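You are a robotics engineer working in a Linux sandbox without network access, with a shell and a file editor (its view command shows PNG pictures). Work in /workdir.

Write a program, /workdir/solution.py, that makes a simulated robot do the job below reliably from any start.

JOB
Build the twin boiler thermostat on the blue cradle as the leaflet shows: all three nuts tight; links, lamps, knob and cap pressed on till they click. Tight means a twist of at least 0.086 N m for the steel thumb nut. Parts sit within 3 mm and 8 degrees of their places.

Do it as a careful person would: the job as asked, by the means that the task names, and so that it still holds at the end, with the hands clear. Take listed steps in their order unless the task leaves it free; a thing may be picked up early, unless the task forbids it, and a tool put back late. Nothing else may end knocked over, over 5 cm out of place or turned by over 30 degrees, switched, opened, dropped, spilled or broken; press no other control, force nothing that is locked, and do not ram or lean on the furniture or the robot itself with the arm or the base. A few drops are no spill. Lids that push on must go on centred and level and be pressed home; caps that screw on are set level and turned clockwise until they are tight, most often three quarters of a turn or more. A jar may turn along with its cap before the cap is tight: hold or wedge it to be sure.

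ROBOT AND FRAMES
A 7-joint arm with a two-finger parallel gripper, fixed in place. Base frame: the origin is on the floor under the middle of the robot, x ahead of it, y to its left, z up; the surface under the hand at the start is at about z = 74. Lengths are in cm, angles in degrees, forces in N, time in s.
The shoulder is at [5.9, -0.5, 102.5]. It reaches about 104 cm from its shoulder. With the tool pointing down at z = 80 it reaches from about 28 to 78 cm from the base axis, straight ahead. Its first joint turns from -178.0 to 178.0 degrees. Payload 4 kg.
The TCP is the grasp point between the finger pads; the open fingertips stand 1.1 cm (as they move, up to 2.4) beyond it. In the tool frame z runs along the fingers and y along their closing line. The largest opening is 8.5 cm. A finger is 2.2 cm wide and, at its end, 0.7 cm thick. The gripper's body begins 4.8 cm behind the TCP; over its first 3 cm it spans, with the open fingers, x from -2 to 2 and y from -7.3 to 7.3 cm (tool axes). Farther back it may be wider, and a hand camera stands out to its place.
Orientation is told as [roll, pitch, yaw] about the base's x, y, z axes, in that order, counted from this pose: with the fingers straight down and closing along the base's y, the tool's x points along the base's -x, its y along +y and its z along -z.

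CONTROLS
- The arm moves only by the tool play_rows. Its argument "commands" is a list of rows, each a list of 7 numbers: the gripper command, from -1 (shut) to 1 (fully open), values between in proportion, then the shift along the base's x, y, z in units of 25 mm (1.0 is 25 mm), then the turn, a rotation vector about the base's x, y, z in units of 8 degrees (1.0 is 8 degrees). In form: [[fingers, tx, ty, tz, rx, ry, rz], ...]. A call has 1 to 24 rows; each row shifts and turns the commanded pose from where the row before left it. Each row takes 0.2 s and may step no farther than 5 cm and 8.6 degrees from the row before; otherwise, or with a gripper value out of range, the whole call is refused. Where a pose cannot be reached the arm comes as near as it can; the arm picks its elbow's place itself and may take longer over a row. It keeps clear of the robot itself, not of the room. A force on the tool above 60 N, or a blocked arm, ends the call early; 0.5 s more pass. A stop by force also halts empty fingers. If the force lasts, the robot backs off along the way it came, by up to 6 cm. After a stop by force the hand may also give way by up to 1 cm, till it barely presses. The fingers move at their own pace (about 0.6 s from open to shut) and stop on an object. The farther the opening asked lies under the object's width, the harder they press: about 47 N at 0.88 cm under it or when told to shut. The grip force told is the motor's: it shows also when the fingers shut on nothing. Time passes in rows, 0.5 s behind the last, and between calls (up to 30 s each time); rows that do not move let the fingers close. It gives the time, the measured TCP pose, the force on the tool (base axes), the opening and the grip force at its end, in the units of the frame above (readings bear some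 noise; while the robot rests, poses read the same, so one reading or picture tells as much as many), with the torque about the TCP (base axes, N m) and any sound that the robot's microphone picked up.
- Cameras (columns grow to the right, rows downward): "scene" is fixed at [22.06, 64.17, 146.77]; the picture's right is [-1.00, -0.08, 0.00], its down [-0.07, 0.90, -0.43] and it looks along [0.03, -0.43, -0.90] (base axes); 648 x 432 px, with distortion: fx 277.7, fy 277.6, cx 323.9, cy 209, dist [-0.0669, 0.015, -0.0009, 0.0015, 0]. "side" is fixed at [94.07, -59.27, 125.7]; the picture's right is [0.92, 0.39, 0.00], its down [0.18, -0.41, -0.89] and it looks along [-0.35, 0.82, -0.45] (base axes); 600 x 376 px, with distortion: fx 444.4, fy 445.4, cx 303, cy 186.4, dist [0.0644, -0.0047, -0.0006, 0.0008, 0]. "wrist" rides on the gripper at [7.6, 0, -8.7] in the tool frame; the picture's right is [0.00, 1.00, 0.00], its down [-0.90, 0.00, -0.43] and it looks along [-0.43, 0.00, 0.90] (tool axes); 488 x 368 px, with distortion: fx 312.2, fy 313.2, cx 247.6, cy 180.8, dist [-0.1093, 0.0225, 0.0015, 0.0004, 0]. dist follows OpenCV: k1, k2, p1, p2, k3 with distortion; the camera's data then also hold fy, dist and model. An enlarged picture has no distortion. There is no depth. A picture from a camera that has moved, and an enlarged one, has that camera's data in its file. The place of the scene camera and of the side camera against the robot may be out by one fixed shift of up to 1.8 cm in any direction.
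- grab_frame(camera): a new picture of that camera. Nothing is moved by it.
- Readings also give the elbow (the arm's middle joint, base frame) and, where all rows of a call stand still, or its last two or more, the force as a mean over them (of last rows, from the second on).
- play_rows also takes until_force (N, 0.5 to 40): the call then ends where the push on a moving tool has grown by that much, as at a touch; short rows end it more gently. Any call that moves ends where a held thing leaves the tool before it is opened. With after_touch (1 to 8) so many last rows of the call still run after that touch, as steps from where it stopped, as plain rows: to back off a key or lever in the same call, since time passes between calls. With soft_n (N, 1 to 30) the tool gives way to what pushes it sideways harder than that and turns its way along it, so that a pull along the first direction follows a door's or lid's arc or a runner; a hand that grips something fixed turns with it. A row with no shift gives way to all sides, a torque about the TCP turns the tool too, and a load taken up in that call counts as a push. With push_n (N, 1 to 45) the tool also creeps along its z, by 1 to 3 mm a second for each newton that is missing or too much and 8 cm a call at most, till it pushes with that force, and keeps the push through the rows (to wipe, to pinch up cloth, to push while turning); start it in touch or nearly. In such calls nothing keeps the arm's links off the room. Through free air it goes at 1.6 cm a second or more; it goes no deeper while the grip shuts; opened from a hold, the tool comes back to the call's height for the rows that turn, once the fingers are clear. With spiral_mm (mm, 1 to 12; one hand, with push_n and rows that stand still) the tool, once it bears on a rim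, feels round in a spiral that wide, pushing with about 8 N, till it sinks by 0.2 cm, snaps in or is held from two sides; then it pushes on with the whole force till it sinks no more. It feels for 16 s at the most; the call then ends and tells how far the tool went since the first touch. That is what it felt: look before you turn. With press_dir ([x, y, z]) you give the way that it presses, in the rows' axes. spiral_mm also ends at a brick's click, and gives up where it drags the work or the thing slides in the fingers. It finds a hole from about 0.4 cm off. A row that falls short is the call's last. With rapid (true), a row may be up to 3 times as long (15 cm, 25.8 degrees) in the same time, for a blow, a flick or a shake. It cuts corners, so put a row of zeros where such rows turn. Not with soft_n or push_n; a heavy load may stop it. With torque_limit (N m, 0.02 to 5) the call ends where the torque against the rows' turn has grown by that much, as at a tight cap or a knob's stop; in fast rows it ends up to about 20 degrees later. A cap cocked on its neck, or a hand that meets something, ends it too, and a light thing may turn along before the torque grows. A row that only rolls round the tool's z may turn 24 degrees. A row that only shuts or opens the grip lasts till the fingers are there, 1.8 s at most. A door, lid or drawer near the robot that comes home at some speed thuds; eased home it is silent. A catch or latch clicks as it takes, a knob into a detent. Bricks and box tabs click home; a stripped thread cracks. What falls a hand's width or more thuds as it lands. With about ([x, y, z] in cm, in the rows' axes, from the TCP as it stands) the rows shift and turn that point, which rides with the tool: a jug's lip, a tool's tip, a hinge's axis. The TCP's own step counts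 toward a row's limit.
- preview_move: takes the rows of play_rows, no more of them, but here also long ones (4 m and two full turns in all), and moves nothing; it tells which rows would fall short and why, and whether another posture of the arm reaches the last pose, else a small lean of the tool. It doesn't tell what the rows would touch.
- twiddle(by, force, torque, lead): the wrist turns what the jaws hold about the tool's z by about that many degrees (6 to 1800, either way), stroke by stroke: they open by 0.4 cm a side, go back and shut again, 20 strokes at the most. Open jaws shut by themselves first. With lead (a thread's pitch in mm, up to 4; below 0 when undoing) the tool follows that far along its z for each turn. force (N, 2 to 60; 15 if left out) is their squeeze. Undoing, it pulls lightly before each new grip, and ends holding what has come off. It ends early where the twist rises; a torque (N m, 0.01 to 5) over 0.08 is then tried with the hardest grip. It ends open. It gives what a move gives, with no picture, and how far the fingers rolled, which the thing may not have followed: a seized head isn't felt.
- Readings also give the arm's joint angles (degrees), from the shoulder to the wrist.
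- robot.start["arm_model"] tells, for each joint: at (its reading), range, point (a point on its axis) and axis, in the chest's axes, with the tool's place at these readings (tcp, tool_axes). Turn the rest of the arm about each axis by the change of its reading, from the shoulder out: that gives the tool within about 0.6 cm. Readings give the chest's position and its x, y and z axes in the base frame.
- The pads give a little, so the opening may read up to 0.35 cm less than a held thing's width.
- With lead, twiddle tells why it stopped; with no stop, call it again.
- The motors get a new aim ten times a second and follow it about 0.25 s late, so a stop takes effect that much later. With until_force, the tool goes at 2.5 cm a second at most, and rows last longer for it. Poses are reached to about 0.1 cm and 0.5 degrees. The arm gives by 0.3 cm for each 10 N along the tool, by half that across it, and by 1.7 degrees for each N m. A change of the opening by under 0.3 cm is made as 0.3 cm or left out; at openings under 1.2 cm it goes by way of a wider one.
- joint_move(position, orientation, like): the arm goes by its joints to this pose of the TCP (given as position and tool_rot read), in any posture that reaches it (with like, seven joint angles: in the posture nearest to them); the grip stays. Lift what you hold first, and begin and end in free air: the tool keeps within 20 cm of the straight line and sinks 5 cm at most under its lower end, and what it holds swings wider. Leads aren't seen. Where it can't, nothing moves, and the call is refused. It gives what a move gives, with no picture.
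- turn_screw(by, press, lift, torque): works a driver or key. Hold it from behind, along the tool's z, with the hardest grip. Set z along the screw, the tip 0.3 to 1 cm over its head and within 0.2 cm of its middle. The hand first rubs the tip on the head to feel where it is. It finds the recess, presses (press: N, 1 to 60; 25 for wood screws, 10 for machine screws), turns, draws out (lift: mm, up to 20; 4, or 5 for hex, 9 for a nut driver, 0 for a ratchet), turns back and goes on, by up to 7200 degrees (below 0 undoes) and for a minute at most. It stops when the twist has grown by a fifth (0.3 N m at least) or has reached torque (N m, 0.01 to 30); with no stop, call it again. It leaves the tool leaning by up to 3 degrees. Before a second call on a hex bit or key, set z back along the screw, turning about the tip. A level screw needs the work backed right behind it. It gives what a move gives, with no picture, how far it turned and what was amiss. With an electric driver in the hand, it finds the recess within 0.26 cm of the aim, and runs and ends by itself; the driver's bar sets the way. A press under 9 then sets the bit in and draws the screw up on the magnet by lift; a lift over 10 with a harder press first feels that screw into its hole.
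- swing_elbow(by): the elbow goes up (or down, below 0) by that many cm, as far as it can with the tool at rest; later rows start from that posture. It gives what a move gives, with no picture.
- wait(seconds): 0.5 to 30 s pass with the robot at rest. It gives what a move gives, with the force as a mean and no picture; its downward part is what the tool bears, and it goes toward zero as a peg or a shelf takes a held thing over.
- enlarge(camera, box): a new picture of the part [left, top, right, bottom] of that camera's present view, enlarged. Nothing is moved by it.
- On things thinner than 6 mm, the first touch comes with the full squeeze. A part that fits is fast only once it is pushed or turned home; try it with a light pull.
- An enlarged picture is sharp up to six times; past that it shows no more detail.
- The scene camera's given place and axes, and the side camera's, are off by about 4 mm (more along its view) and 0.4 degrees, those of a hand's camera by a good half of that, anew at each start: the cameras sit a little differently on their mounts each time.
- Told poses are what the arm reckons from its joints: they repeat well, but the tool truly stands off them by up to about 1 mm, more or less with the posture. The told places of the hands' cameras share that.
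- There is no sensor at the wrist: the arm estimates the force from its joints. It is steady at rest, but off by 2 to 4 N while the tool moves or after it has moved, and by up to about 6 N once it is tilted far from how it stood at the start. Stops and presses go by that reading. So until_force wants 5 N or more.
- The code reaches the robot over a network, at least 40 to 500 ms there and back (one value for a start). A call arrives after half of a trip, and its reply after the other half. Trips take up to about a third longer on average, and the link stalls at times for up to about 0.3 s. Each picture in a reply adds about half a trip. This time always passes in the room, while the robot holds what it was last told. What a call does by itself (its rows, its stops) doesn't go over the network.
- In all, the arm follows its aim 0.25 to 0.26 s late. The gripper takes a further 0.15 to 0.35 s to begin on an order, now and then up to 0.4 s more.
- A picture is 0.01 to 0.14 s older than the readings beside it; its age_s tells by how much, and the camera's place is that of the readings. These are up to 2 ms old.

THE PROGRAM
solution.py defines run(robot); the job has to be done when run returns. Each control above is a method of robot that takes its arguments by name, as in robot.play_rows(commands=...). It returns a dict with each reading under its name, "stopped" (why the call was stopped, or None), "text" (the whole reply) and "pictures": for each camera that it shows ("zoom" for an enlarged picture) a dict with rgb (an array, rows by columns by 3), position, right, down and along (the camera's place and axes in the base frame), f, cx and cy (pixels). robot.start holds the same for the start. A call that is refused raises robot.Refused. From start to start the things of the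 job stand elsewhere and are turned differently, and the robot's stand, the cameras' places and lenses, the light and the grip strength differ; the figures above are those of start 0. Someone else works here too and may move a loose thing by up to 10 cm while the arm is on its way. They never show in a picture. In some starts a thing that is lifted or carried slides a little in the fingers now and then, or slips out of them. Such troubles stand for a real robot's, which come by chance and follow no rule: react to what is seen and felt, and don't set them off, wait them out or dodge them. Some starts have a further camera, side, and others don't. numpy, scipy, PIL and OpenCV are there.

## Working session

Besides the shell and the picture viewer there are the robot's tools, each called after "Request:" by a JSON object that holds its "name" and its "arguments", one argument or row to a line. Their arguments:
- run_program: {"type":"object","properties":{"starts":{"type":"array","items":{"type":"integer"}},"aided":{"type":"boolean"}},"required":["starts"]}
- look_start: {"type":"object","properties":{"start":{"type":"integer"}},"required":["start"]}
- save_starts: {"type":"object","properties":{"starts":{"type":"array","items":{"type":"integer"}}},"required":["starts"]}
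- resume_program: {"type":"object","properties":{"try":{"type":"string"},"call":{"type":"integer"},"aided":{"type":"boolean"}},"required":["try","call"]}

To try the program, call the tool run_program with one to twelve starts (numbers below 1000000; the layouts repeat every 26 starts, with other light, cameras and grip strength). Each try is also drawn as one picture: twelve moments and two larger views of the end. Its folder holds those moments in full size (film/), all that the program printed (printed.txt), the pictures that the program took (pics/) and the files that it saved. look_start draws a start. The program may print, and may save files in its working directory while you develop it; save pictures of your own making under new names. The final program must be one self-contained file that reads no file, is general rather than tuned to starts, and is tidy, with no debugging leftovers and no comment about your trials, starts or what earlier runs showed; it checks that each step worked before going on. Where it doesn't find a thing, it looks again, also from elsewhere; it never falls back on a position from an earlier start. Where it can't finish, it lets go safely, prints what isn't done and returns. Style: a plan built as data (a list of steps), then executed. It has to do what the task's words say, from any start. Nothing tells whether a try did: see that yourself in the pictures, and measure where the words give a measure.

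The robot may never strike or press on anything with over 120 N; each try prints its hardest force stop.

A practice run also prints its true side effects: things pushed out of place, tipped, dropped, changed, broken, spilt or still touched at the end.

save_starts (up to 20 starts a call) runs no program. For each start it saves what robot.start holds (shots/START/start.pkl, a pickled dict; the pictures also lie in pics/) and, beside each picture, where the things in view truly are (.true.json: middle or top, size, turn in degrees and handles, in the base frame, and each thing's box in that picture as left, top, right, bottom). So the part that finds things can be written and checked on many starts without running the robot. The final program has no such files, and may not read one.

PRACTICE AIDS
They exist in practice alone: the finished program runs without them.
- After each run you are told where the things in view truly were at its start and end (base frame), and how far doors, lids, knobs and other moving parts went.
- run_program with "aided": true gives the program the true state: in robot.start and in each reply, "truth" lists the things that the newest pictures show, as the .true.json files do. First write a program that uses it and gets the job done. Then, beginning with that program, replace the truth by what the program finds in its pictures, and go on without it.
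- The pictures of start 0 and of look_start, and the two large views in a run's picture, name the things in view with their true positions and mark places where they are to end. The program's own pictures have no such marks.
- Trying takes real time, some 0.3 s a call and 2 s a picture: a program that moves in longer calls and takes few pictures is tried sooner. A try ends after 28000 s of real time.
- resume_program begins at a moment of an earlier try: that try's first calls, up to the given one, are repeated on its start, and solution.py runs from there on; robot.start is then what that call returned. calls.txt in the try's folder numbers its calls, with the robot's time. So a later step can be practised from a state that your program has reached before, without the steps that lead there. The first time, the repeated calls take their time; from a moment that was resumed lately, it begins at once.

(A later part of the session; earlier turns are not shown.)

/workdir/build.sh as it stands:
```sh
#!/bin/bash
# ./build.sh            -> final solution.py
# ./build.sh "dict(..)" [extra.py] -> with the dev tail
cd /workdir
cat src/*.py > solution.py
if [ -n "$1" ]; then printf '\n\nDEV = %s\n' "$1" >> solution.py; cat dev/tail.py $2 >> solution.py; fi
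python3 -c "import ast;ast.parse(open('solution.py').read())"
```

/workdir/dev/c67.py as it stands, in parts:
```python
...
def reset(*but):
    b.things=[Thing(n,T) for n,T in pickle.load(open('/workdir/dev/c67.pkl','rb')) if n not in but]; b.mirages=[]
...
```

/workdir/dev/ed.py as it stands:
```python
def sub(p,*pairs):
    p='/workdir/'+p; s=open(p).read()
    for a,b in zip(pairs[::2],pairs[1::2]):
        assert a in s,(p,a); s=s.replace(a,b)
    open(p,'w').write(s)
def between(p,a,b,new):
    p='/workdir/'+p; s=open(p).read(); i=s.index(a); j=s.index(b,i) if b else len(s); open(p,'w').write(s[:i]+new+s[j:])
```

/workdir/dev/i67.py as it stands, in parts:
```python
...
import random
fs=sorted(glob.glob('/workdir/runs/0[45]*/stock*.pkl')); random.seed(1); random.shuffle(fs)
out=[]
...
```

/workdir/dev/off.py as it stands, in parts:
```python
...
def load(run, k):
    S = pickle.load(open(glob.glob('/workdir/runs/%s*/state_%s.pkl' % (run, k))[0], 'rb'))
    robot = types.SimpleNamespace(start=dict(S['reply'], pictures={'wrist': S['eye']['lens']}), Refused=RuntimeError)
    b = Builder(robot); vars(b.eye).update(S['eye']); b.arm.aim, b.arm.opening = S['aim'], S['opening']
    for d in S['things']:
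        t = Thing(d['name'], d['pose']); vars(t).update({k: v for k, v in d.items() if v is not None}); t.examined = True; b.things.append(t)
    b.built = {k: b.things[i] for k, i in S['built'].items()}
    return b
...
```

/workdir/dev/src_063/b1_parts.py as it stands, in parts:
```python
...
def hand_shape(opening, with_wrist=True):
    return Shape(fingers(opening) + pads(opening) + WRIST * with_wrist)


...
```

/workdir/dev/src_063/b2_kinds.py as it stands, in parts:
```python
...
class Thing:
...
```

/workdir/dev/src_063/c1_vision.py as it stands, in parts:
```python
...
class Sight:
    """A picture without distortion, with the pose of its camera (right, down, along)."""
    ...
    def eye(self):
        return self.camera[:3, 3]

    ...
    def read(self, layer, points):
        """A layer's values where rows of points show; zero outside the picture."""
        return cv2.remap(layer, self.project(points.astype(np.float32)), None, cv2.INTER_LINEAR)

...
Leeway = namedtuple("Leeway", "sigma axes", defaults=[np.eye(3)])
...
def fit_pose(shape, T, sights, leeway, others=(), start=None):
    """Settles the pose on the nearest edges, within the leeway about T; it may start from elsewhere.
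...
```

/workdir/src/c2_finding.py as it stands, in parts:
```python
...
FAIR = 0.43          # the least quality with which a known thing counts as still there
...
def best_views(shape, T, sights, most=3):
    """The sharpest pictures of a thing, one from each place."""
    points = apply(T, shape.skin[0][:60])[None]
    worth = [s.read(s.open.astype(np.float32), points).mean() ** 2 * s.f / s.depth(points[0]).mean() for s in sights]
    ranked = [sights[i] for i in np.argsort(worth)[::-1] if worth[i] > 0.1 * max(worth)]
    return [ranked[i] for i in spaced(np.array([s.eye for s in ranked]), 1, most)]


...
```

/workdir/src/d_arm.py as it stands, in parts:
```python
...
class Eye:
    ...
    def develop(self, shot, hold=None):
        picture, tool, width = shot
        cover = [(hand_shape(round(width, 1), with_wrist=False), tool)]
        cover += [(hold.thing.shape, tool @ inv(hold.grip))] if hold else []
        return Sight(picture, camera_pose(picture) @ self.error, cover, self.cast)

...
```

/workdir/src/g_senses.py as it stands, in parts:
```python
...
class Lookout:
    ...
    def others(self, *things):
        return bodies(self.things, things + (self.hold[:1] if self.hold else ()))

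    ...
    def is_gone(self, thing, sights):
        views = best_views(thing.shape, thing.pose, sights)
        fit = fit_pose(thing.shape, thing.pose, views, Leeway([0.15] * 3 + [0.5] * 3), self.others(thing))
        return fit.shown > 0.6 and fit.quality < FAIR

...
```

```bash
cd /workdir; grep -n "^def surface" -A14 src/c1_vision.py; cat > dev/j67.py <<'EOF'
from dev.c67 import *
import random
fs=sorted(glob.glob('/workdir/runs/0[45]*/stock*.pkl')); random.seed(1); random.shuffle(fs)
out=[]
def test(t,sights):
    views=best_views(t.shape,t.pose,sights)
    fit=fit_pose(t.shape,t.pose,views,Leeway([0.15]*3+[0.5]*3),b.others(t))
    return round(fit.quality,2),round(float(fit.shown),2),t.name
for f in fs[:200]:
    D=pickle.load(open(f,'rb'))
    sights=[Sight(p,p['camera'],[(hand_shape(8.5,False),p['tool'])],p['cast']) for p in D['sights']]
    b.things=[]
    for n,T,bi in D['things']: t=Thing(n,T); t.built_in=bi; b.things.append(t)
    out+=[(*test(t,sights),f[14:]) for t in b.things if t.name in('rack','tray')]
for lo in (0.1,0.2,0.3,0.4): print(lo,sum(o[1]>lo for o in out),sorted(o[:3] for o in out if o[1]>lo)[:5])
print(max(o[1] for o in out if o[2]=='rack'))
for label,sel in (('round',shots[names.index('136'):][:3]),('survey',shots[names.index('142'):][:21])):
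    reset('sleeve','plate')
    print(label,[test(t,[b.eye.develop(s) for s in sel]) for t in b.things if t.name in('rack','tray')])
EOF
time python3 -m dev.j67
```

```text
162:def surface(shape, T, sight, others=()):
163-    """Points (own frame) spread over what shows of a shape, and their colours; also the share that shows."""
164-    points, normals, colours = shape.skin
165-    facing = (unit(apply(inv(T), sight.eye) - points) * normals).sum(1) * (0.7 + 0.3 * normals @ T[2, :3])
166-    facing = facing > np.arange(len(points)) % 10 / 10 + 0.05
167-    points, colours = points[facing], colours[facing]
168-    seen = unhidden(apply(T, points), sight, [(shape, T)] + list(others))
169-    return points[seen], colours[seen], seen.mean()
170-
171-
172-def colour_match(sight, points, colours):
173-    """The sum of the likenesses, for each row of points."""
174-    return sum(sight.read(sight.likeness(c), points[:, colours == c]).sum(1) for c in set(colours))
175-
176-
0.1 257 [(0.33, 0.24, 'rack'), (0.44, 0.27, 'rack'), (0.51, 0.24, 'rack'), (0.53, 0.25, 'rack'), (0.56, 0.11, 'tray')]
0.2 208 [(0.33, 0.24, 'rack'), (0.44, 0.27, 'rack'), (0.51, 0.24, 'rack'), (0.53, 0.25, 'rack'), (0.59, 0.65, 'tray')]
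0.3 174 [(0.59, 0.65, 'tray'), (0.67, 0.51, 'tray'), (0.68, 0.79, 'tray'), (0.73, 0.52, 'tray'), (0.74, 0.46, 'rack')]
0.4 138 [(0.59, 0.65, 'tray'), (0.67, 0.51, 'tray'), (0.68, 0.79, 'tray'), (0.73, 0.52, 'tray'), (0.74, 0.46, 'rack')]
0.63
round [(0.0, 0.0, 'tray'), (0.16, 0.35, 'rack')]
survey [(0.73, 0.84, 'tray'), (0.17, 0.39, 'rack')]
real	0m26.727s
user	0m23.867s
sys	0m0.884s
```

```bash
cd /workdir; python3 - <<'EOF'
exec(open('/workdir/dev/ed.py').read())
sub('src/g_senses.py','return fit.shown > 0.6 and fit.quality < FAIR','return fit.shown > (0.6 if thing.kind.pinches else 0.3) and fit.quality < FAIR')
EOF
sed -i 's/fs\[:90\]/fs[:0]/' dev/i67.py; time python3 -m dev.i67; sed -n 90,140p dev/tail.py; cat lg.sh sl.sh
```

```text
0
round dropped ['rack', 'green lamp', 'red lamp'] added [('sleeve', array([ 6.4, 61.6, 74.7]), array([-0.  , -1.  ,  0.05])), ('sleeve', array([37.2, 75. , 77.1]), array([-0.02, -0.18, -0.98])), ('rack', array([41.1, 61.8, 77.1]), array([ 0., -0.,  1.])), ('green lamp', array([34.2, 71.4, 80.4]), array([0., 0., 1.])), ('red lamp', array([36.5, 68.2, 80.4]), array([ 0., -0.,  1.]))] 4
survey dropped ['rack', 'green lamp', 'red lamp'] added [('sleeve', array([ 6.3, 62.1, 74.7]), array([-0.86, -0.5 ,  0.05])), ('rack', array([41.1, 61.9, 77.1]), array([0., 0., 1.])), ('sleeve', array([35.7, 73.5, 74.7]), array([-0.  , -1.  ,  0.05])), ('green lamp', array([34.1, 71.6, 80.4]), array([ 0., -0.,  1.])), ('red lamp', array([36.5, 68.3, 80.4]), array([ 0., -0.,  1.]))] 21
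    print('SKIP', step.label); log('SKIP', step.label)
    if not self.loose(step.part): KINDS[step.part] = KINDS[step.part]._replace(count=KINDS[step.part].count - 1)
    return True
Builder.complete = complete
def init(self, robot):
    STATE['b'] = self
    if 'state' in DEV:
        S = pickle.load(open(DEV['state'], 'rb')); robot.start = dict(S['reply'], pictures={'wrist': S['eye']['lens']}); STATE['calls'] = S['calls']
    if 'wrist' not in robot.start.get('pictures', {}): robot.start = dict(robot.start, pictures=robot.r.grab_frame(camera='wrist')['pictures'])
    _init(self, robot)
    if 'state' in DEV:
        vars(self.eye).update(S['eye']); self.arm.aim, self.arm.opening = S['aim'], S['opening']
        for d in S['things']:
            t = Thing(d['name'], d['pose']); vars(t).update({k: v for k, v in d.items() if v is not None}); self.things.append(t)
        self.built = {k: self.things[i] for k, i in S['built'].items()}
Builder.do, Builder.__init__ = do, init
def run(robot):
    try: _run(Spy(robot))
    except Stop: pass
    except Exception: log(traceback.format_exc()); print(traceback.format_exc()[-400:])
    if 'extra' in globals(): extra(STATE['b'])
    print('real %.0f s, calls %d' % (time.time() - T0, STATE['calls']))
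#!/bin/bash
# lg.sh RUN [from [to]] : the log without tracebacks
grep -v '^  File\|^ *[~^][~^]*$' $(ls -d /workdir/runs/$1* | head -1)/log.txt | sed -n "${2:-1},${3:-\$}p" | cut -c1-${W:-230}
#!/bin/bash
# sl.sh RUN FROMSTATE TOSTATE [all] : short log between two steps
F='^ *#[0-9]* play [0-9]*  t\|^ *> \(carry\|take\|bring\)\|^ *! \(carry\|take\|bring\)'; [ -n "$4" ] && F='^ *> \(carry\|bring\)\|^ *! \(carry\|take\|bring\)'
W=400 /workdir/lg.sh $1 | awk "/^ *STATE $2 /,/^ *STATE $3 /" | grep -v "$F" | sed "s/^ *//; s/ e \[[^]]*\]//; s/stopped in row//; s/{'until_force': \([0-9]*\)}/uf\1/; s/{'push_n'[^}]*}/SPIRAL/; s/{'by'[^}]*}//; s/the tool went since the first touch//; s/{'position'[^}]*}//; s/; the commanded pose.*//; s/  */ /g" | cut -c1-${W:-170}
real	0m28.499s
user	0m26.016s
sys	0m0.427s
```

```bash
cd /workdir; ./build.sh "dict(keep=1,stop=3,limit=1500)"
```

```text
(no output)
```

Request:
{"name": "run_program", "arguments": {
  "starts": [67,119,145,171]
}}

```text
start 67: the program ran to its end; ended at 316 s after 163 calls; force stops 0; side effects: none; picture: runs/064_start67/film.png
truly, at the start (base frame, cm): back plate middle [14.1, 49.8, 77.7], turned 124.0 degrees; brass immersion sleeve middle [45.8, 50.7, 77.0], turned -111.0 degrees; brass immersion sleeve middle [29.3, 76.7, 75.1], turned -65.0 degrees; control thermostat middle [26.4, 47.5, 76.1], turned 41.0 degrees; safety limiter middle [27.1, 63.5, 75.7], turned -67.0 degrees; clamp bar middle [27.5, 53.1, 74.4], turned -35.0 degrees; terminal block middle [59.5, 20.1, 75.7], turned -46.0 degrees; cable gland middle [66.9, 12.4, 75.4], turned -46.0 degrees; terminal block middle [62.9, 16.5, 75.7], turned -46.0 degrees; cable gland middle [70.7, 8.4, 75.4], turned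 -46.0 degrees; housing hood middle [60.8, 35.4, 76.8], turned -56.0 degrees; link plug middle [54.8, 15.6, 75.1], turned -46.0 degrees; link plug middle [58.2, 12.0, 75.1], turned -46.0 degrees; steel thumb nut middle [52.4, 11.2, 74.9], turned -46.0 degrees; steel thumb nut middle [56.2, 7.3, 74.9], turned -46.0 degrees; steel thumb nut middle [60.1, 3.3, 74.9], turned -46.0 degrees
truly, at the end (base frame, cm): back plate middle [45.2, 38.2, 83.9], turned 135.0 degrees; brass immersion sleeve middle [43.1, 40.3, 79.0], turned -45.0 degrees; brass immersion sleeve middle [47.3, 36.2, 79.0], turned 15.0 degrees; control thermostat middle [26.4, 47.5, 76.1], turned 41.0 degrees; safety limiter middle [27.1, 63.5, 75.7], turned -67.0 degrees; clamp bar middle [27.5, 53.1, 74.4], turned -35.0 degrees; terminal block middle [59.5, 20.1, 75.7], turned -46.0 degrees; cable gland middle [66.9, 12.4, 75.4], turned -46.0 degrees; terminal block middle [62.9, 16.5, 75.7], turned -46.0 degrees; cable gland middle [70.7, 8.4, 75.4], turned -46.0 degrees; housing hood middle [60.8, 35.4, 76.8], turned -56.0 degrees; link plug middle [54.8, 15.6, 75.1], turned -46.0 degrees; link plug middle [58.2, 12.0, 75.1], turned -46.0 degrees; steel thumb nut middle [52.4, 11.2, 74.9], turned -46.0 degrees; steel thumb nut middle [56.2, 7.3, 74.9], turned -46.0 degrees; steel thumb nut middle [60.1, 3.3, 74.9], turned -46.0 degrees
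right sleeve: the sleeve cannot be taken where it lies
right sleeve: the sleeve cannot be taken where it lies
real 393 s, calls 163

start 119: the program ran to its end; ended at 427 s after 225 calls; force stops 0; side effects: none; picture: runs/064_start119/film.png
truly, at the start (base frame, cm): back plate middle [14.2, 49.8, 77.7], turned 124.0 degrees; brass immersion sleeve middle [45.8, 50.7, 77.0], turned -111.0 degrees; brass immersion sleeve middle [29.3, 76.7, 75.1], turned -65.0 degrees; control thermostat middle [26.4, 47.5, 76.1], turned 41.0 degrees; safety limiter middle [27.1, 63.5, 75.7], turned -67.0 degrees; clamp bar middle [27.5, 53.1, 74.4], turned -35.0 degrees; terminal block middle [59.5, 20.1, 75.7], turned -46.0 degrees; cable gland middle [66.9, 12.3, 75.4], turned -46.0 degrees; terminal block middle [62.9, 16.5, 75.7], turned -46.0 degrees; cable gland middle [70.7, 8.4, 75.4], turned -46.0 degrees; housing hood middle [60.8, 35.4, 76.8], turned -56.0 degrees; link plug middle [54.8, 15.6, 75.1], turned -46.0 degrees; link plug middle [58.2, 11.9, 75.1], turned -46.0 degrees; steel thumb nut middle [52.4, 11.2, 74.9], turned -46.0 degrees; steel thumb nut middle [56.2, 7.2, 74.9], turned -46.0 degrees; steel thumb nut middle [60.1, 3.3, 74.9], turned -46.0 degrees
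truly, at the end (base frame, cm): back plate middle [45.2, 38.2, 83.9], turned 135.0 degrees; brass immersion sleeve middle [43.1, 40.3, 79.0], turned -45.0 degrees; brass immersion sleeve middle [47.2, 36.2, 79.0], turned -45.0 degrees; control thermostat middle [29.2, 44.0, 76.1], turned 31.0 degrees; safety limiter middle [26.0, 64.8, 75.7], turned -44.0 degrees; clamp bar middle [27.6, 52.9, 74.4], turned -35.0 degrees; terminal block middle [59.5, 20.1, 75.7], turned -46.0 degrees; cable gland middle [66.9, 12.3, 75.4], turned -46.0 degrees; terminal block middle [62.9, 16.5, 75.7], turned -46.0 degrees; cable gland middle [70.7, 8.4, 75.4], turned -46.0 degrees; housing hood middle [60.8, 35.4, 76.8], turned -56.0 degrees; link plug middle [54.8, 15.6, 75.1], turned -46.0 degrees; link plug middle [58.2, 11.9, 75.1], turned -46.0 degrees; steel thumb nut middle [52.4, 11.2, 74.9], turned -46.0 degrees; steel thumb nut middle [56.2, 7.2, 74.9], turned -46.0 degrees; steel thumb nut middle [60.1, 3.3, 74.9], turned -46.0 degrees
right sleeve: the arm did not arrive (out of reach)
right sleeve: the sleeve slipped out of the fingers
real 514 s, calls 225

start 145: the program ran to its end; ended at 886 s after 389 calls; force stops 0; side effects: none; picture: runs/064_start145/film.png
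truly, at the start (base frame, cm): back plate middle [14.2, 49.8, 77.7], turned 124.0 degrees; brass immersion sleeve middle [45.8, 50.7, 77.0], turned -111.0 degrees; brass immersion sleeve middle [29.3, 76.7, 75.1], turned -65.0 degrees; control thermostat middle [26.4, 47.5, 76.1], turned 41.0 degrees; safety limiter middle [27.1, 63.5, 75.7], turned -67.0 degrees; clamp bar middle [27.5, 53.1, 74.4], turned -35.0 degrees; terminal block middle [59.5, 20.1, 75.7], turned -46.0 degrees; cable gland middle [66.9, 12.3, 75.4], turned -46.0 degrees; terminal block middle [62.9, 16.5, 75.7], turned -46.0 degrees; cable gland middle [70.7, 8.4, 75.4], turned -46.0 degrees; housing hood middle [60.8, 35.4, 76.8], turned -56.0 degrees; link plug middle [54.8, 15.6, 75.1], turned -46.0 degrees; link plug middle [58.2, 11.9, 75.1], turned -46.0 degrees; steel thumb nut middle [52.4, 11.2, 74.9], turned -46.0 degrees; steel thumb nut middle [56.2, 7.2, 74.9], turned -46.0 degrees; steel thumb nut middle [60.1, 3.3, 74.9], turned -46.0 degrees
truly, at the end (base frame, cm): back plate middle [45.3, 38.1, 83.9], turned 135.0 degrees; brass immersion sleeve middle [43.3, 40.2, 79.0], turned -45.0 degrees; brass immersion sleeve middle [47.4, 36.1, 79.0], turned 135.0 degrees; control thermostat middle [26.4, 47.5, 76.1], turned 41.0 degrees; safety limiter middle [27.1, 63.5, 75.7], turned -67.0 degrees; clamp bar middle [27.5, 53.1, 74.4], turned -35.0 degrees; terminal block middle [59.5, 20.1, 75.7], turned -46.0 degrees; cable gland middle [66.9, 12.3, 75.4], turned -46.0 degrees; terminal block middle [62.9, 16.5, 75.7], turned -46.0 degrees; cable gland middle [70.7, 8.4, 75.4], turned -46.0 degrees; housing hood middle [60.8, 35.4, 76.8], turned -56.0 degrees; link plug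 middle [54.8, 15.6, 75.1], turned -46.0 degrees; link plug middle [58.2, 11.9, 75.1], turned -46.0 degrees; steel thumb nut middle [52.4, 11.2, 74.9], turned -46.0 degrees; steel thumb nut middle [56.2, 7.2, 74.9], turned -46.0 degrees; steel thumb nut middle [60.1, 3.3, 74.9], turned -46.0 degrees
back plate: the plate slipped out of the fingers
back plate: the plate slipped out of the fingers
left sleeve: the sleeve slipped out of the fingers
right sleeve: no way is found to take the sleeve
right sleeve: the sleeve slipped out of the fingers
right sleeve: the sleeve slipped out of the fingers
right sleeve: the sleeve slipped out of the fingers
right sleeve: the sleeve slipped out of the fingers
real 855 s, calls 389

start 171: the program ran to its end; ended at 328 s after 155 calls; force stops 0; side effects: none; picture: runs/064_start171/film.png
truly, at the start (base frame, cm): back plate middle [14.2, 49.8, 77.7], turned 124.0 degrees; brass immersion sleeve middle [45.8, 50.7, 77.0], turned -111.0 degrees; brass immersion sleeve middle [29.3, 76.7, 75.1], turned -65.0 degrees; control thermostat middle [26.4, 47.5, 76.1], turned 41.0 degrees; safety limiter middle [27.1, 63.5, 75.7], turned -67.0 degrees; clamp bar middle [27.5, 53.1, 74.4], turned -35.0 degrees; terminal block middle [59.5, 20.1, 75.7], turned -46.0 degrees; cable gland middle [66.9, 12.3, 75.4], turned -46.0 degrees; terminal block middle [62.9, 16.5, 75.7], turned -46.0 degrees; cable gland middle [70.7, 8.4, 75.4], turned -46.0 degrees; housing hood middle [60.8, 35.4, 76.8], turned -56.0 degrees; link plug middle [54.8, 15.6, 75.1], turned -46.0 degrees; link plug middle [58.2, 11.9, 75.1], turned -46.0 degrees; steel thumb nut middle [52.4, 11.2, 74.9], turned -46.0 degrees; steel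 thumb nut middle [56.2, 7.2, 74.9], turned -46.0 degrees; steel thumb nut middle [60.1, 3.3, 74.9], turned -46.0 degrees
truly, at the end (base frame, cm): back plate middle [45.2, 38.2, 83.9], turned 135.0 degrees; brass immersion sleeve middle [43.1, 40.3, 79.0], turned -45.0 degrees; brass immersion sleeve middle [47.2, 36.2, 79.0], turned 75.0 degrees; control thermostat middle [26.4, 47.5, 76.1], turned 41.0 degrees; safety limiter middle [27.1, 63.5, 75.7], turned -67.0 degrees; clamp bar middle [27.5, 53.1, 74.4], turned -35.0 degrees; terminal block middle [59.5, 20.1, 75.7], turned -46.0 degrees; cable gland middle [66.9, 12.3, 75.4], turned -46.0 degrees; terminal block middle [62.9, 16.5, 75.7], turned -46.0 degrees; cable gland middle [70.7, 8.4, 75.4], turned -46.0 degrees; housing hood middle [60.8, 35.4, 76.8], turned -56.0 degrees; link plug middle [54.8, 15.6, 75.1], turned -46.0 degrees; link plug middle [58.2, 11.9, 75.1], turned -46.0 degrees; steel thumb nut middle [52.4, 11.2, 74.9], turned -46.0 degrees; steel thumb nut middle [56.2, 7.2, 74.9], turned -46.0 degrees; steel thumb nut middle [60.1, 3.3, 74.9], turned -46.0 degrees
real 396 s, calls 155
```

```bash
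cd /workdir; W=190 ./sl.sh 064_start119 2 3 all | grep -v "^f[0-9]" | head -120
```

```text
STATE 2 call 65
> do right sleeve (185s)
> take sleeve (189s)
> examine sleeve (189s)
#66 play 18 t121 [27.79, 71.91, 89.1] F [-1.1, 0.6, -0.5] w 3.34 0.0 j3 -24 
#67 play 2 t123 [27.82, 71.89, 89.11] F [-1.2, 0.5, -0.5] w 8.51 0.0 j3 -24 
find sleeve (True,) [0.64, 0.64, 0.64] [29.26 76.78 74.8 ] [-0.87 -0.5 0.05]
#69 play 6 t126 [28.33, 73.83, 85.88] F [-0.4, -0.1, 0.0] w 8.51 0.1 j3 -25 
> make_room sleeve (196s)
> drag sleeve (196s)
#71 play 10 t135 [31.28, 78.45, 83.24] F [-3.5, -1.5, 0.4] w 3.0 0.0 j3 -9 
#73 play 2 t136 [31.26, 78.49, 83.2] F [-3.5, -2.0, 0.4] w 0.0 45.3 j3 -9 
#74 play 4 t138 [31.23, 78.4, 79.51] F [1.0, -1.6, 0.2] w 0.0 45.4 j3 -8 
#75 play 11 uf7 t141 [31.34, 78.5, 78.34] F [-0.9, -0.6, 0.6] w 0.0 44.9 j3 -10 11: TOUCH
#76 play 2 SPIRAL t142 [31.35, 78.53, 78.33] F [-0.6, -1.8, 5.3] w 0.0 48.3 j3 -10 
#77 play 2 SPIRAL t143 [32.13, 77.98, 77.34] F [-0.6, -2.7, -0.1] w 0.0 44.9 j3 -10 
#78 play 1 t144 [32.19, 78.03, 80.5] F [0.0, -1.7, -1.3] w 0.0 45.0 j3 -10 
= drag 1.0
> examine sleeve (214s)
#79 play 9 t146 [27.83, 71.93, 89.9] F [-1.3, -0.9, -0.8] w 0.0 45.4 j3 -26 
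#80 play 2 t148 [27.85, 71.91, 89.85] F [-1.4, -0.7, -1.2] w 8.51 0.0 j3 -26 
find sleeve (True,) [0.6, 0.6, 0.6] [28.66 76.26 74.94] [-0.87 -0.49 0.04]
#82 play 5 t150 [27.77, 73.28, 86.05] F [-0.2, -2.1, 1.4] w 8.51 0.1 j3 -27 
#84 play 13 t158 [32.92, 74.53, 81.71] F [0.2, -0.3, -0.7] w 2.74 0.1 j3 -35 
#86 play 1 t159 [32.31, 75.64, 79.7] F [0.6, 0.5, 0.5] w 2.74 0.2 j3 -34 
#87 play 6 uf9 t160 [31.38, 76.61, 77.18] F [-0.6, 0.2, -0.3] w 2.74 0.1 j3 -34 
#88 play 2 t162 [31.41, 76.6, 77.19] F [-0.9, 0.5, -0.3] w 1.71 44.4 j3 -34 
#89 play 7 t164 [32.83, 77.33, 77.56] F [1.4, 0.2, -1.3] w 1.71 44.8 j3 -33 out of reach, approached as far as the arm can: row 4 (row 4: joint 4 at its end (1 is at the shoulder); short by 
#90 play 11 uf9 t167 [32.79, 77.26, 82.63] F [-1.8, -2.3, -3.5] w 1.71 44.5 j3 -27 
#91 play 12 t172 [16.62, 61.12, 81.96] F [-4.5, -1.2, 46.3] w 1.71 44.0 j3 -23 
#92 play 6 t174 [16.55, 60.1, 98.54] F [1.0, -2.2, -2.9] w 1.71 44.4 j3 -29 
#93 join 0 t177 [46.25, 40.21, 106.78] F [-1.9, -1.5, -0.3] w 1.71 44.9 j3 -12 
! do the arm did not arrive (out of reach)
> do right sleeve (255s)
#94 play 18 t184 [15.13, 62.43, 78.39] F [0.3, 0.3, -2.1] w 1.71 44.5 j3 -31 
#96 play 20 t192 [13.89, 61.66, 78.01] F [-2.8, -2.0, 0.6] w 1.71 44.6 j3 11 
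#98 play 1 t193 [13.91, 61.64, 77.79] F [-2.0, -1.7, -0.7] w 1.71 44.2 j3 11 
#99 play 2 t194 [13.83, 61.63, 76.9] F [-2.3, -1.1, -0.9] w 1.71 44.8 j3 11 
#100 play 7 uf7 t195 [13.85, 61.68, 76.9] F [-2.4, -1.1, -0.2] w 1.71 44.9 j3 11 5: TOUCH
= lower 0.36
#101 play 2 t197 [13.87, 61.69, 77.02] F [-0.3, 0.1, 0.9] w 2.43 0.0 j3 11 
#102 play 4 t198 [10.54, 60.19, 80.52] F [-1.5, -1.4, -1.3] w 2.43 0.1 j3 6 
> take sleeve (286s)
#103 play 13 t204 [13.95, 59.85, 81.68] F [-0.8, -1.5, 0.4] w 2.13 0.0 j3 -19 
#105 play 1 t205 [14.17, 60.11, 79.33] F [-1.2, 0.3, 0.0] w 2.13 0.1 j3 -18 
#106 play 6 uf9 t206 [14.29, 60.21, 76.76] F [-2.0, -0.2, 0.2] w 2.13 0.0 j3 -18 
#107 play 2 t208 [14.26, 60.2, 76.69] F [-1.2, -0.3, 0.5] w 1.22 47.0 j3 -18 
#108 play 4 t209 [14.22, 60.23, 78.24] F [-0.8, -1.8, -1.1] w 1.22 46.9 j3 -18 
#109 play 17 t216 [10.22, 63.91, 78.11] F [-1.6, -0.7, -0.7] w 1.22 46.6 j3 4 
#111 play 1 t217 [10.28, 63.94, 77.92] F [-1.8, -1.4, -0.9] w 1.22 46.5 j3 2 
#112 play 2 t218 [10.18, 63.89, 76.97] F [-1.2, -0.7, -0.8] w 1.22 46.2 j3 2 
#113 play 7 uf7 t220 [10.19, 63.92, 76.72] F [-1.6, -1.1, -0.5] w 1.22 46.9 j3 2 7: TOUCH
= lower 0.04
#114 play 2 t221 [10.2, 63.92, 76.72] F [-0.9, -0.8, -0.6] w 2.77 0.0 j3 2 
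#115 play 4 t223 [10.0, 63.96, 81.72] F [-0.3, -1.7, 1.5] w 2.77 0.0 j3 2 
> take sleeve (308s)
#116 play 8 t228 [12.58, 62.48, 81.1] F [2.2, 0.0, -0.7] w 2.17 0.1 j3 -17 
#118 play 1 t229 [11.49, 63.16, 78.87] F [-0.5, -0.2, 1.0] w 2.17 0.1 j3 -17 
#119 play 5 uf9 t231 [10.53, 63.74, 76.7] F [0.6, 1.1, -0.1] w 2.17 0.1 j3 -17 
#120 play 2 t232 [10.48, 63.71, 76.68] F [0.4, 0.8, 0.6] w 1.22 44.9 j3 -17 
#121 play 4 t234 [10.48, 63.68, 78.2] F [0.3, 0.1, -2.1] w 1.22 44.4 j3 -17 
#122 play 24 t241 [10.17, 62.15, 82.38] F [1.1, 0.4, -0.7] w 1.22 44.4 j3 -64 
#123 play 10 t244 [11.64, 63.07, 79.26] F [0.5, -2.1, 0.0] w 1.22 44.9 j3 -78 
#125 play 1 t245 [11.72, 63.08, 78.89] F [0.2, -1.8, 0.2] w 1.22 44.4 j3 -78 
#126 play 2 t246 [11.68, 63.02, 78.08] F [0.4, -1.6, 0.4] w 1.22 44.4 j3 -78 
#127 play 7 uf7 t248 [11.69, 62.99, 77.68] F [0.1, -0.9, 0.9] w 1.22 44.5 j3 -78 7: TOUCH
= lower -0.02
#128 play 2 t249 [11.69, 62.99, 77.67] F [0.0, -0.8, 0.3] w 2.81 0.1 j3 -78 
#129 play 4 t251 [15.5, 60.83, 80.14] F [-1.3, -1.1, -1.5] w 2.81 0.1 j3 -79 
> take sleeve (341s)
#130 play 18 t256 [10.01, 63.99, 86.78] F [-1.2, 0.1, 0.3] w 2.77 0.0 j3 -44 
#132 play 1 t257 [10.1, 63.91, 84.3] F [-1.5, 1.0, -0.4] w 2.77 0.0 j3 -45 
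#133 play 5 uf9 t258 [10.07, 63.92, 81.81] F [-0.6, 0.1, -1.5] w 2.77 0.1 j3 -44 
#134 play 2 t260 [10.07, 63.91, 81.81] F [-0.5, 0.1, -1.4] w 1.71 51.6 j3 -44 
#135 play 4 t261 [10.09, 63.95, 83.38] F [-0.9, -0.3, -1.2] w 1.71 51.0 j3 -44 
#136 play 24 t264 [21.06, 59.99, 98.04] F [-1.6, 0.2, 1.0] w 0.76 0.0 j3 -48 heard: thud 9: the held thing left the tool
! do the sleeve slipped out of the fingers
> do right sleeve (351s)
> look_round (351s)
#137 play 9 t267 [19.84, 55.04, 100.79] F [-0.5, -1.8, -0.2] w 0.76 0.1 j3 -42 
#138 play 2 t268 [19.82, 55.06, 100.77] F [-0.5, -1.9, -0.2] w 8.51 0.1 j3 -42 
find sleeve (True,) [0.68, 0.68, 0.66] [23.38 59.29 74.54] [-0.87 -0.5 0.06]
find rack (True,) [0.7, 0.7, 0.57] [28.22 52.43 77.35] [-0. 0. 1.]
find control (True,) [0.47, 0.41, 0.36] [30.12 43.56 76.2 ] [-0.26 0.89 -0.39]
find limiter (True,) [0.67, 0.67, 0.65] [25.81 64.92 75.32] [-1. 0.04 0.06]
find bar (True,) [0.45, 0.41, 0.28] [24.61 55.58 78.53] [1. 0.08 0.02]
find green lamp (True,) [0.66, 0.33, 0.32] [21.89 45.53 81.42] [-0.01 -0. 1. ]
find red lamp (True,) [0.67, 0.66, 0.31] [24.63 48.64 81.44] [-0.01 -0.01 1. ]
stock: dropped ['rack', 'control', 'limiter', 'bar', 'green lamp', 'red lamp'] missing []
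> examine sleeve (366s)
#142 play 6 t278 [22.34, 55.58, 89.43] F [0.4, -0.7, 1.0] w 8.51 0.0 j3 -34 
find sleeve (True,) [0.9, 0.9, 0.62] [23.35 59.11 74.73] [-0.86 -0.5 0.06]
#144 play 8 t282 [23.47, 59.7, 87.4] F [-3.4, -0.8, 0.7] w 8.51 0.0 j3 -35 
> examine control (374s)
#146 play 9 t284 [28.34, 40.32, 92.12] F [0.7, -0.7, -1.8] w 8.51 0.1 j3 -38 
find control (True,) [0.79, 0.79, 0.66] [29.16 44.13 76.18] [-0. 1. 0.02]
#148 play 7 t288 [29.65, 45.15, 90.12] F [-1.2, -1.6, 0.4] w 8.51 0.1 j3 -37 
> examine limiter (381s)
#150 play 8 t291 [24.35, 60.09, 90.9] F [-0.8, -0.1, 0.4] w 8.51 0.1 j3 -34 
find limiter (True,) [0.78, 0.78, 0.75] [25.93 64.79 75.73] [-1. -0. 0.02]
#152 play 8 t294 [25.89, 64.36, 89.07] F [-1.5, -2.0, 0.6] w 8.51 0.0 j3 -35 
> examine bar (388s)
#154 play 9 t298 [22.97, 50.68, 93.6] F [-0.5, -1.0, 0.1] w 8.51 0.0 j3 -37 
find bar (True,) [0.39, 0.28, 0.28] [24.65 54.1 78.4 ] [ 1. -0. 0.02]
#156 play 9 t301 [24.99, 54.98, 91.85] F [-0.1, -0.2, 0.1] w 8.51 0.0 j3 -38 
> examine green lamp (393s)
#158 play 8 t304 [20.68, 41.86, 95.24] F [-0.1, -3.2, -0.6] w 8.51 0.0 j3 -46 
find green lamp (True,) [0.71, 0.18, 0.18] [21.95 45.63 81.48] [-0.02 -0.03 1. ]
#160 play 7 t307 [21.98, 45.8, 93.3] F [-0.4, -0.5, -1.2] w 8.51 0.1 j3 -42 
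> examine red lamp (399s)
#162 play 6 t309 [23.26, 45.0, 95.23] F [-2.0, -2.0, -0.1] w 8.51 0.0 j3 -43 
find red lamp (True,) [0.69, 0.69, 0.69] [24.64 48.56 81.43] [-0.02 -0.03 1. ]
#164 play 7 t312 [24.72, 48.66, 93.24] F [-1.7, -1.1, -1.1] w 8.51 0.0 j3 -40 
> take sleeve (408s)
#166 play 17 t321 [20.83, 59.09, 81.43] F [-3.3, -0.5, 1.3] w 2.17 0.0 j3 -10 
#168 play 1 t322 [21.69, 59.14, 79.12] F [-3.2, 1.2, -2.1] w 2.17 0.1 j3 -11 
#169 play 6 uf9 t324 [22.4, 59.13, 76.61] F [-1.0, -0.7, -0.5] w 2.17 0.0 j3 -10 
#170 play 2 t325 [22.4, 59.13, 76.63] F [-1.0, -0.2, 0.1] w 1.22 45.9 j3 -10 
#171 play 5 t327 [22.5, 60.1, 78.11] F [-2.6, -0.2, -0.8] w 1.22 45.5 j3 -11 
#172 play 11 uf9 t329 [22.43, 60.1, 83.09] F [-2.5, 0.4, 0.1] w 1.22 45.6 j3 -12 
```

```bash
cd /workdir; W=170 ./lg.sh 064_start145 | grep -B4 "left the tool\|slipped out" | grep -v "^ *!\|^--" | sed 's/ e \[[^]]*\]//' | cut -c1-170 | head -60; grep -c . runs/064_start145/log.txt; for r in 67 171; do echo == $r; W=150 ./sl.sh 064_start$r 2 3 all | grep -v "^f[0-9]" | grep "SPIRAL\|^> \(drag\|take\|make\)\|^!\|find\|out of reach" | head -40; done
```

```text
   f002 plate q0.81 s0.81 v0.87 [-0.04  0.05 -0.03 -0.    0.    0.01]
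   #33 play 1  t83 [14.17, 49.69, 78.81] F [0.7, 0.6, 1.2] w 6.84 0.0 j3 -0 
   #34 play 6 {'until_force': 9} t85 [14.16, 49.66, 76.2] F [1.6, 1.4, 1.3] w 6.8 0.0 j3 1 
   #35 play 2  t87 [14.15, 49.65, 76.24] F [1.0, 1.8, 0.8] w 5.8 40.4 j3 1 
   #36 play 4  t89 [14.18, 49.68, 77.71] F [1.6, -0.6, -1.2] w 4.92 0.0 j3 1 stopped in row 4: the held thing left the tool; the commanded pose is n
   #49 play 6 {'until_force': 9} t114 [14.13, 49.76, 76.18] F [2.6, 1.1, 2.3] w 6.84 0.0 j3 -7 
   #50 play 2  t116 [14.13, 49.71, 76.25] F [2.3, 0.8, 1.3] w 5.8 41.0 j3 -7 
   #51 play 4  t118 [14.14, 49.7, 77.66] F [3.0, 1.3, -2.7] w 5.8 40.5 j3 -6 
  > bring (167s)
   #52 play 15  t120 [16.07, 48.76, 84.3] F [0.6, -0.1, 1.1] w 4.92 0.1 j3 -8 stopped in row 4: the held thing left the tool; the commanded pose 
 #83 play 5 {'until_force': 9} t180 [45.65, 50.64, 81.83] F [0.2, -0.5, 2.5] w 2.76 0.1 j3 2 
 #84 play 2  t182 [45.65, 50.64, 81.89] F [-0.1, -0.5, 2.8] w 1.72 37.7 j3 2 
 #85 play 4  t184 [45.66, 50.65, 83.38] F [1.6, -0.7, -1.9] w 1.72 37.4 j3 2 
> bring (230s)
 #86 play 15  t186 [45.69, 50.69, 83.88] F [2.3, -0.2, -1.0] w 0.88 0.0 j3 2 stopped in row 1: the held thing left the tool; the commanded pose i
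#238 play 6 {'until_force': 9} t552 [14.42, 59.81, 76.55] F [5.0, 0.2, 3.6] w 2.2 0.0 j3 8 
#239 play 2  t553 [14.45, 59.82, 76.6] F [5.1, 0.3, 3.9] w 1.2 35.6 j3 8 
#240 play 4  t555 [14.54, 59.84, 78.14] F [3.2, 0.5, -0.7] w 1.2 35.8 j3 8 
> bring (579s)
#241 play 24  t559 [13.85, 59.72, 80.83] F [4.4, 0.9, 2.1] w 0.36 0.1 j3 4 stopped in row 4: the held thing left the tool; the commanded pose is now
#254 play 6 {'until_force': 9} t591 [11.36, 68.83, 76.73] F [1.0, 0.5, 1.2] w 2.16 0.1 j3 -22 
#255 play 2  t592 [11.34, 68.83, 76.76] F [1.0, 0.8, 1.4] w 1.2 38.6 j3 -22 
#256 play 4  t594 [11.4, 68.76, 78.27] F [1.6, 1.2, -1.7] w 1.2 0.4 j3 -23 
> bring (614s)
#257 play 12  t598 [11.37, 68.76, 78.95] F [2.3, 1.1, 1.3] w 0.28 0.1 j3 -23 stopped in row 1: the held thing left the tool; the commanded pose is n
#328 play 6 {'until_force': 9} t746 [10.21, 63.89, 81.77] F [0.9, 0.3, 1.3] w 2.8 0.0 j3 -27 
#329 play 2  t748 [10.2, 63.89, 81.81] F [1.0, 0.2, 1.8] w 1.72 42.6 j3 -27 
#330 play 4  t750 [10.23, 63.91, 83.34] F [1.4, -0.8, -2.0] w 1.72 43.0 j3 -28 
> bring (736s)
#331 play 24  t752 [10.19, 63.9, 92.82] F [2.3, 0.7, 0.8] w 0.8 0.0 j3 -29 stopped in row 4: the held thing left the tool; the commanded pose is 
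#344 play 6 {'until_force': 9} t782 [4.82, 62.53, 76.63] F [-0.9, 1.4, -0.5] w 2.16 0.2 j3 -12 
#345 play 2  t784 [4.81, 62.55, 76.66] F [-0.8, 1.5, -0.4] w 1.2 36.0 j3 -12 
#346 play 4  t785 [4.8, 62.53, 78.2] F [0.7, -0.5, -3.7] w 1.2 35.8 j3 -12 
> bring (766s)
#347 play 24  t792 [7.5, 60.69, 87.71] F [4.0, 0.1, 2.8] w 0.36 0.1 j3 -52 heard: thud stopped in row 18: the held thing left the tool; the commande
545
== 67
> take sleeve (211s)
find sleeve (True,) [0.62, 0.62, 0.62] [29.26 76.72 74.76] [-0.86 -0.5 0.05]
> make_room sleeve (220s)
> drag sleeve (220s)
#81 play 2 SPIRAL t168 [31.31, 78.52, 78.39] F [3.1, 0.5, 4.0] w 0.0 43.6 j3 1 
#82 play 2 SPIRAL t169 [32.03, 78.08, 77.32] F [0.3, 1.1, -1.0] w 0.0 42.4 j3 1 
find sleeve (True,) [0.56, 0.53, 0.41] [28.3 75.93 74.88] [-0.87 -0.49 0.04]
> make_room sleeve (249s)
> drag sleeve (250s)
! make_room the sleeve cannot be taken where it lies
! do the sleeve cannot be taken where it lies
> take sleeve (259s)
find sleeve (True,) [0.53, 0.51, 0.39] [28.31 75.93 74.86] [-0.87 -0.49 0.03]
> make_room sleeve (268s)
> drag sleeve (269s)
! make_room the sleeve cannot be taken where it lies
! do the sleeve cannot be taken where it lies
> take sleeve (275s)
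find sleeve (True,) [0.52, 0.45, 0.41] [28.3 75.95 74.82] [-0.87 -0.49 0.04]
> make_room sleeve (281s)
> drag sleeve (282s)
#102 play 2 SPIRAL t215 [30.41, 77.64, 78.37] F [0.4, 1.8, 3.0] w 0.0 41.7 j3 -16 
#103 play 2 SPIRAL t216 [31.45, 77.41, 78.35] F [0.8, 3.2, 7.4] w 0.0 42.2 j3 -16 
#104 play 2 SPIRAL t217 [32.42, 77.07, 78.33] F [1.1, 1.9, 9.3] w 0.0 42.1 j3 -16 
#105 play 2 SPIRAL t218 [33.44, 76.68, 78.29] F [2.8, 1.6, 4.6] w 0.0 41.6 j3 -16 
#106 play 2 SPIRAL t219 [34.32, 76.42, 78.32] F [0.1, 1.6, 8.8] w 0.0 42.2 j3 -17 
#107 play 2 SPIRAL t220 [35.35, 76.05, 78.32] F [-0.1, 1.7, 8.5] w 0.0 41.8 j3 -17 
#108 play 2 SPIRAL t221 [36.21, 75.71, 78.32] F [-0.6, 1.9, 8.7] w 0.0 41.6 j3 -17 
#109 play 2 SPIRAL t222 [37.17, 75.33, 78.27] F [1.2, -0.1, 6.7] w 0.0 42.3 j3 -17 
#110 play 2 SPIRAL t223 [38.14, 75.0, 78.27] F [-1.1, 1.4, 7.6] w 0.0 42.2 j3 -17 
#111 play 2 SPIRAL t224 [39.06, 74.69, 78.26] F [2.9, 1.0, 7.7] w 0.0 42.0 j3 -17 
#112 play 2 SPIRAL t225 [39.98, 74.35, 78.26] F [1.4, 2.1, 7.3] w 0.0 41.3 j3 -18 
#113 play 2 SPIRAL t226 [41.02, 73.94, 78.25] F [1.8, 1.5, 8.1] w 0.0 41.7 j3 -18 
find sleeve (True,) [0.81, 0.81, 0.65] [39.12 72.51 74.72] [-0.87 -0.49 0.06]
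> take sleeve (338s)
> take sleeve (366s)
== 171
> take sleeve (208s)
find sleeve (True,) [0.63, 0.63, 0.63] [29.31 76.68 74.75] [-0.87 -0.49 0.05]
> make_room sleeve (218s)
> drag sleeve (218s)
#80 play 2 SPIRAL t176 [31.33, 78.49, 78.35] F [-0.3, -2.3, 5.4] w 0.0 36.3 j3 23 
#81 play 2 SPIRAL t177 [32.07, 78.07, 77.64] F [-0.9, 0.7, 0.5] w 0.0 37.6 j3 22 
find sleeve (True,) [0.57, 0.57, 0.53] [28.82 75.76 74.91] [-0.87 -0.5 0.03]
> make_room sleeve (254s)
> drag sleeve (271s)
#93 play 2 SPIRAL t212 [31.07, 77.28, 78.35] F [-0.4, -1.2, 5.3] w 0.0 38.0 j3 4 
#94 play 2 SPIRAL t214 [31.97, 77.09, 78.33] F [-1.0, 2.1, 5.9] w 0.0 38.1 j3 4 
#95 play 2 SPIRAL t215 [32.82, 76.83, 78.3] F [-0.7, 0.6, 6.2] w 0.0 37.7 j3 4 
#96 play 2 SPIRAL t216 [33.95, 76.41, 78.31] F [0.2, -0.5, 7.9] w 0.0 37.1 j3 4 
#97 play 2 SPIRAL t217 [34.8, 76.06, 78.29] F [-0.5, 0.6, 7.2] w 0.0 37.1 j3 4 
#98 play 2 SPIRAL t218 [35.89, 75.74, 78.28] F [-0.4, 0.5, 7.2] w 0.0 37.4 j3 3 
#99 play 2 SPIRAL t219 [36.95, 75.38, 78.3] F [1.4, -0.3, 9.9] w 0.0 37.9 j3 3 
#100 play 2 SPIRAL t220 [37.89, 75.01, 78.24] F [1.5, 1.4, 6.7] w 0.0 37.2 j3 3 
#101 play 2 SPIRAL t221 [38.81, 74.67, 78.23] F [-0.1, 0.1, 7.8] w 0.0 38.0 j3 3 
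#102 play 2 SPIRAL t222 [39.79, 74.33, 78.24] F [1.2, 0.5, 7.8] w 0.0 37.9 j3 3 
#103 play 2 SPIRAL t223 [40.69, 73.96, 78.26] F [0.8, -1.3, 9.5] w 0.0 37.5 j3 3 
#104 play 2 SPIRAL t224 [41.63, 73.68, 78.24] F [1.4, -1.0, 8.5] w 0.0 37.6 j3 2 
find sleeve (True,) [0.8, 0.8, 0.8] [39.57 72.38 74.72] [-0.87 -0.49 0.05]
> take sleeve (336s)
> take sleeve (367s)
```

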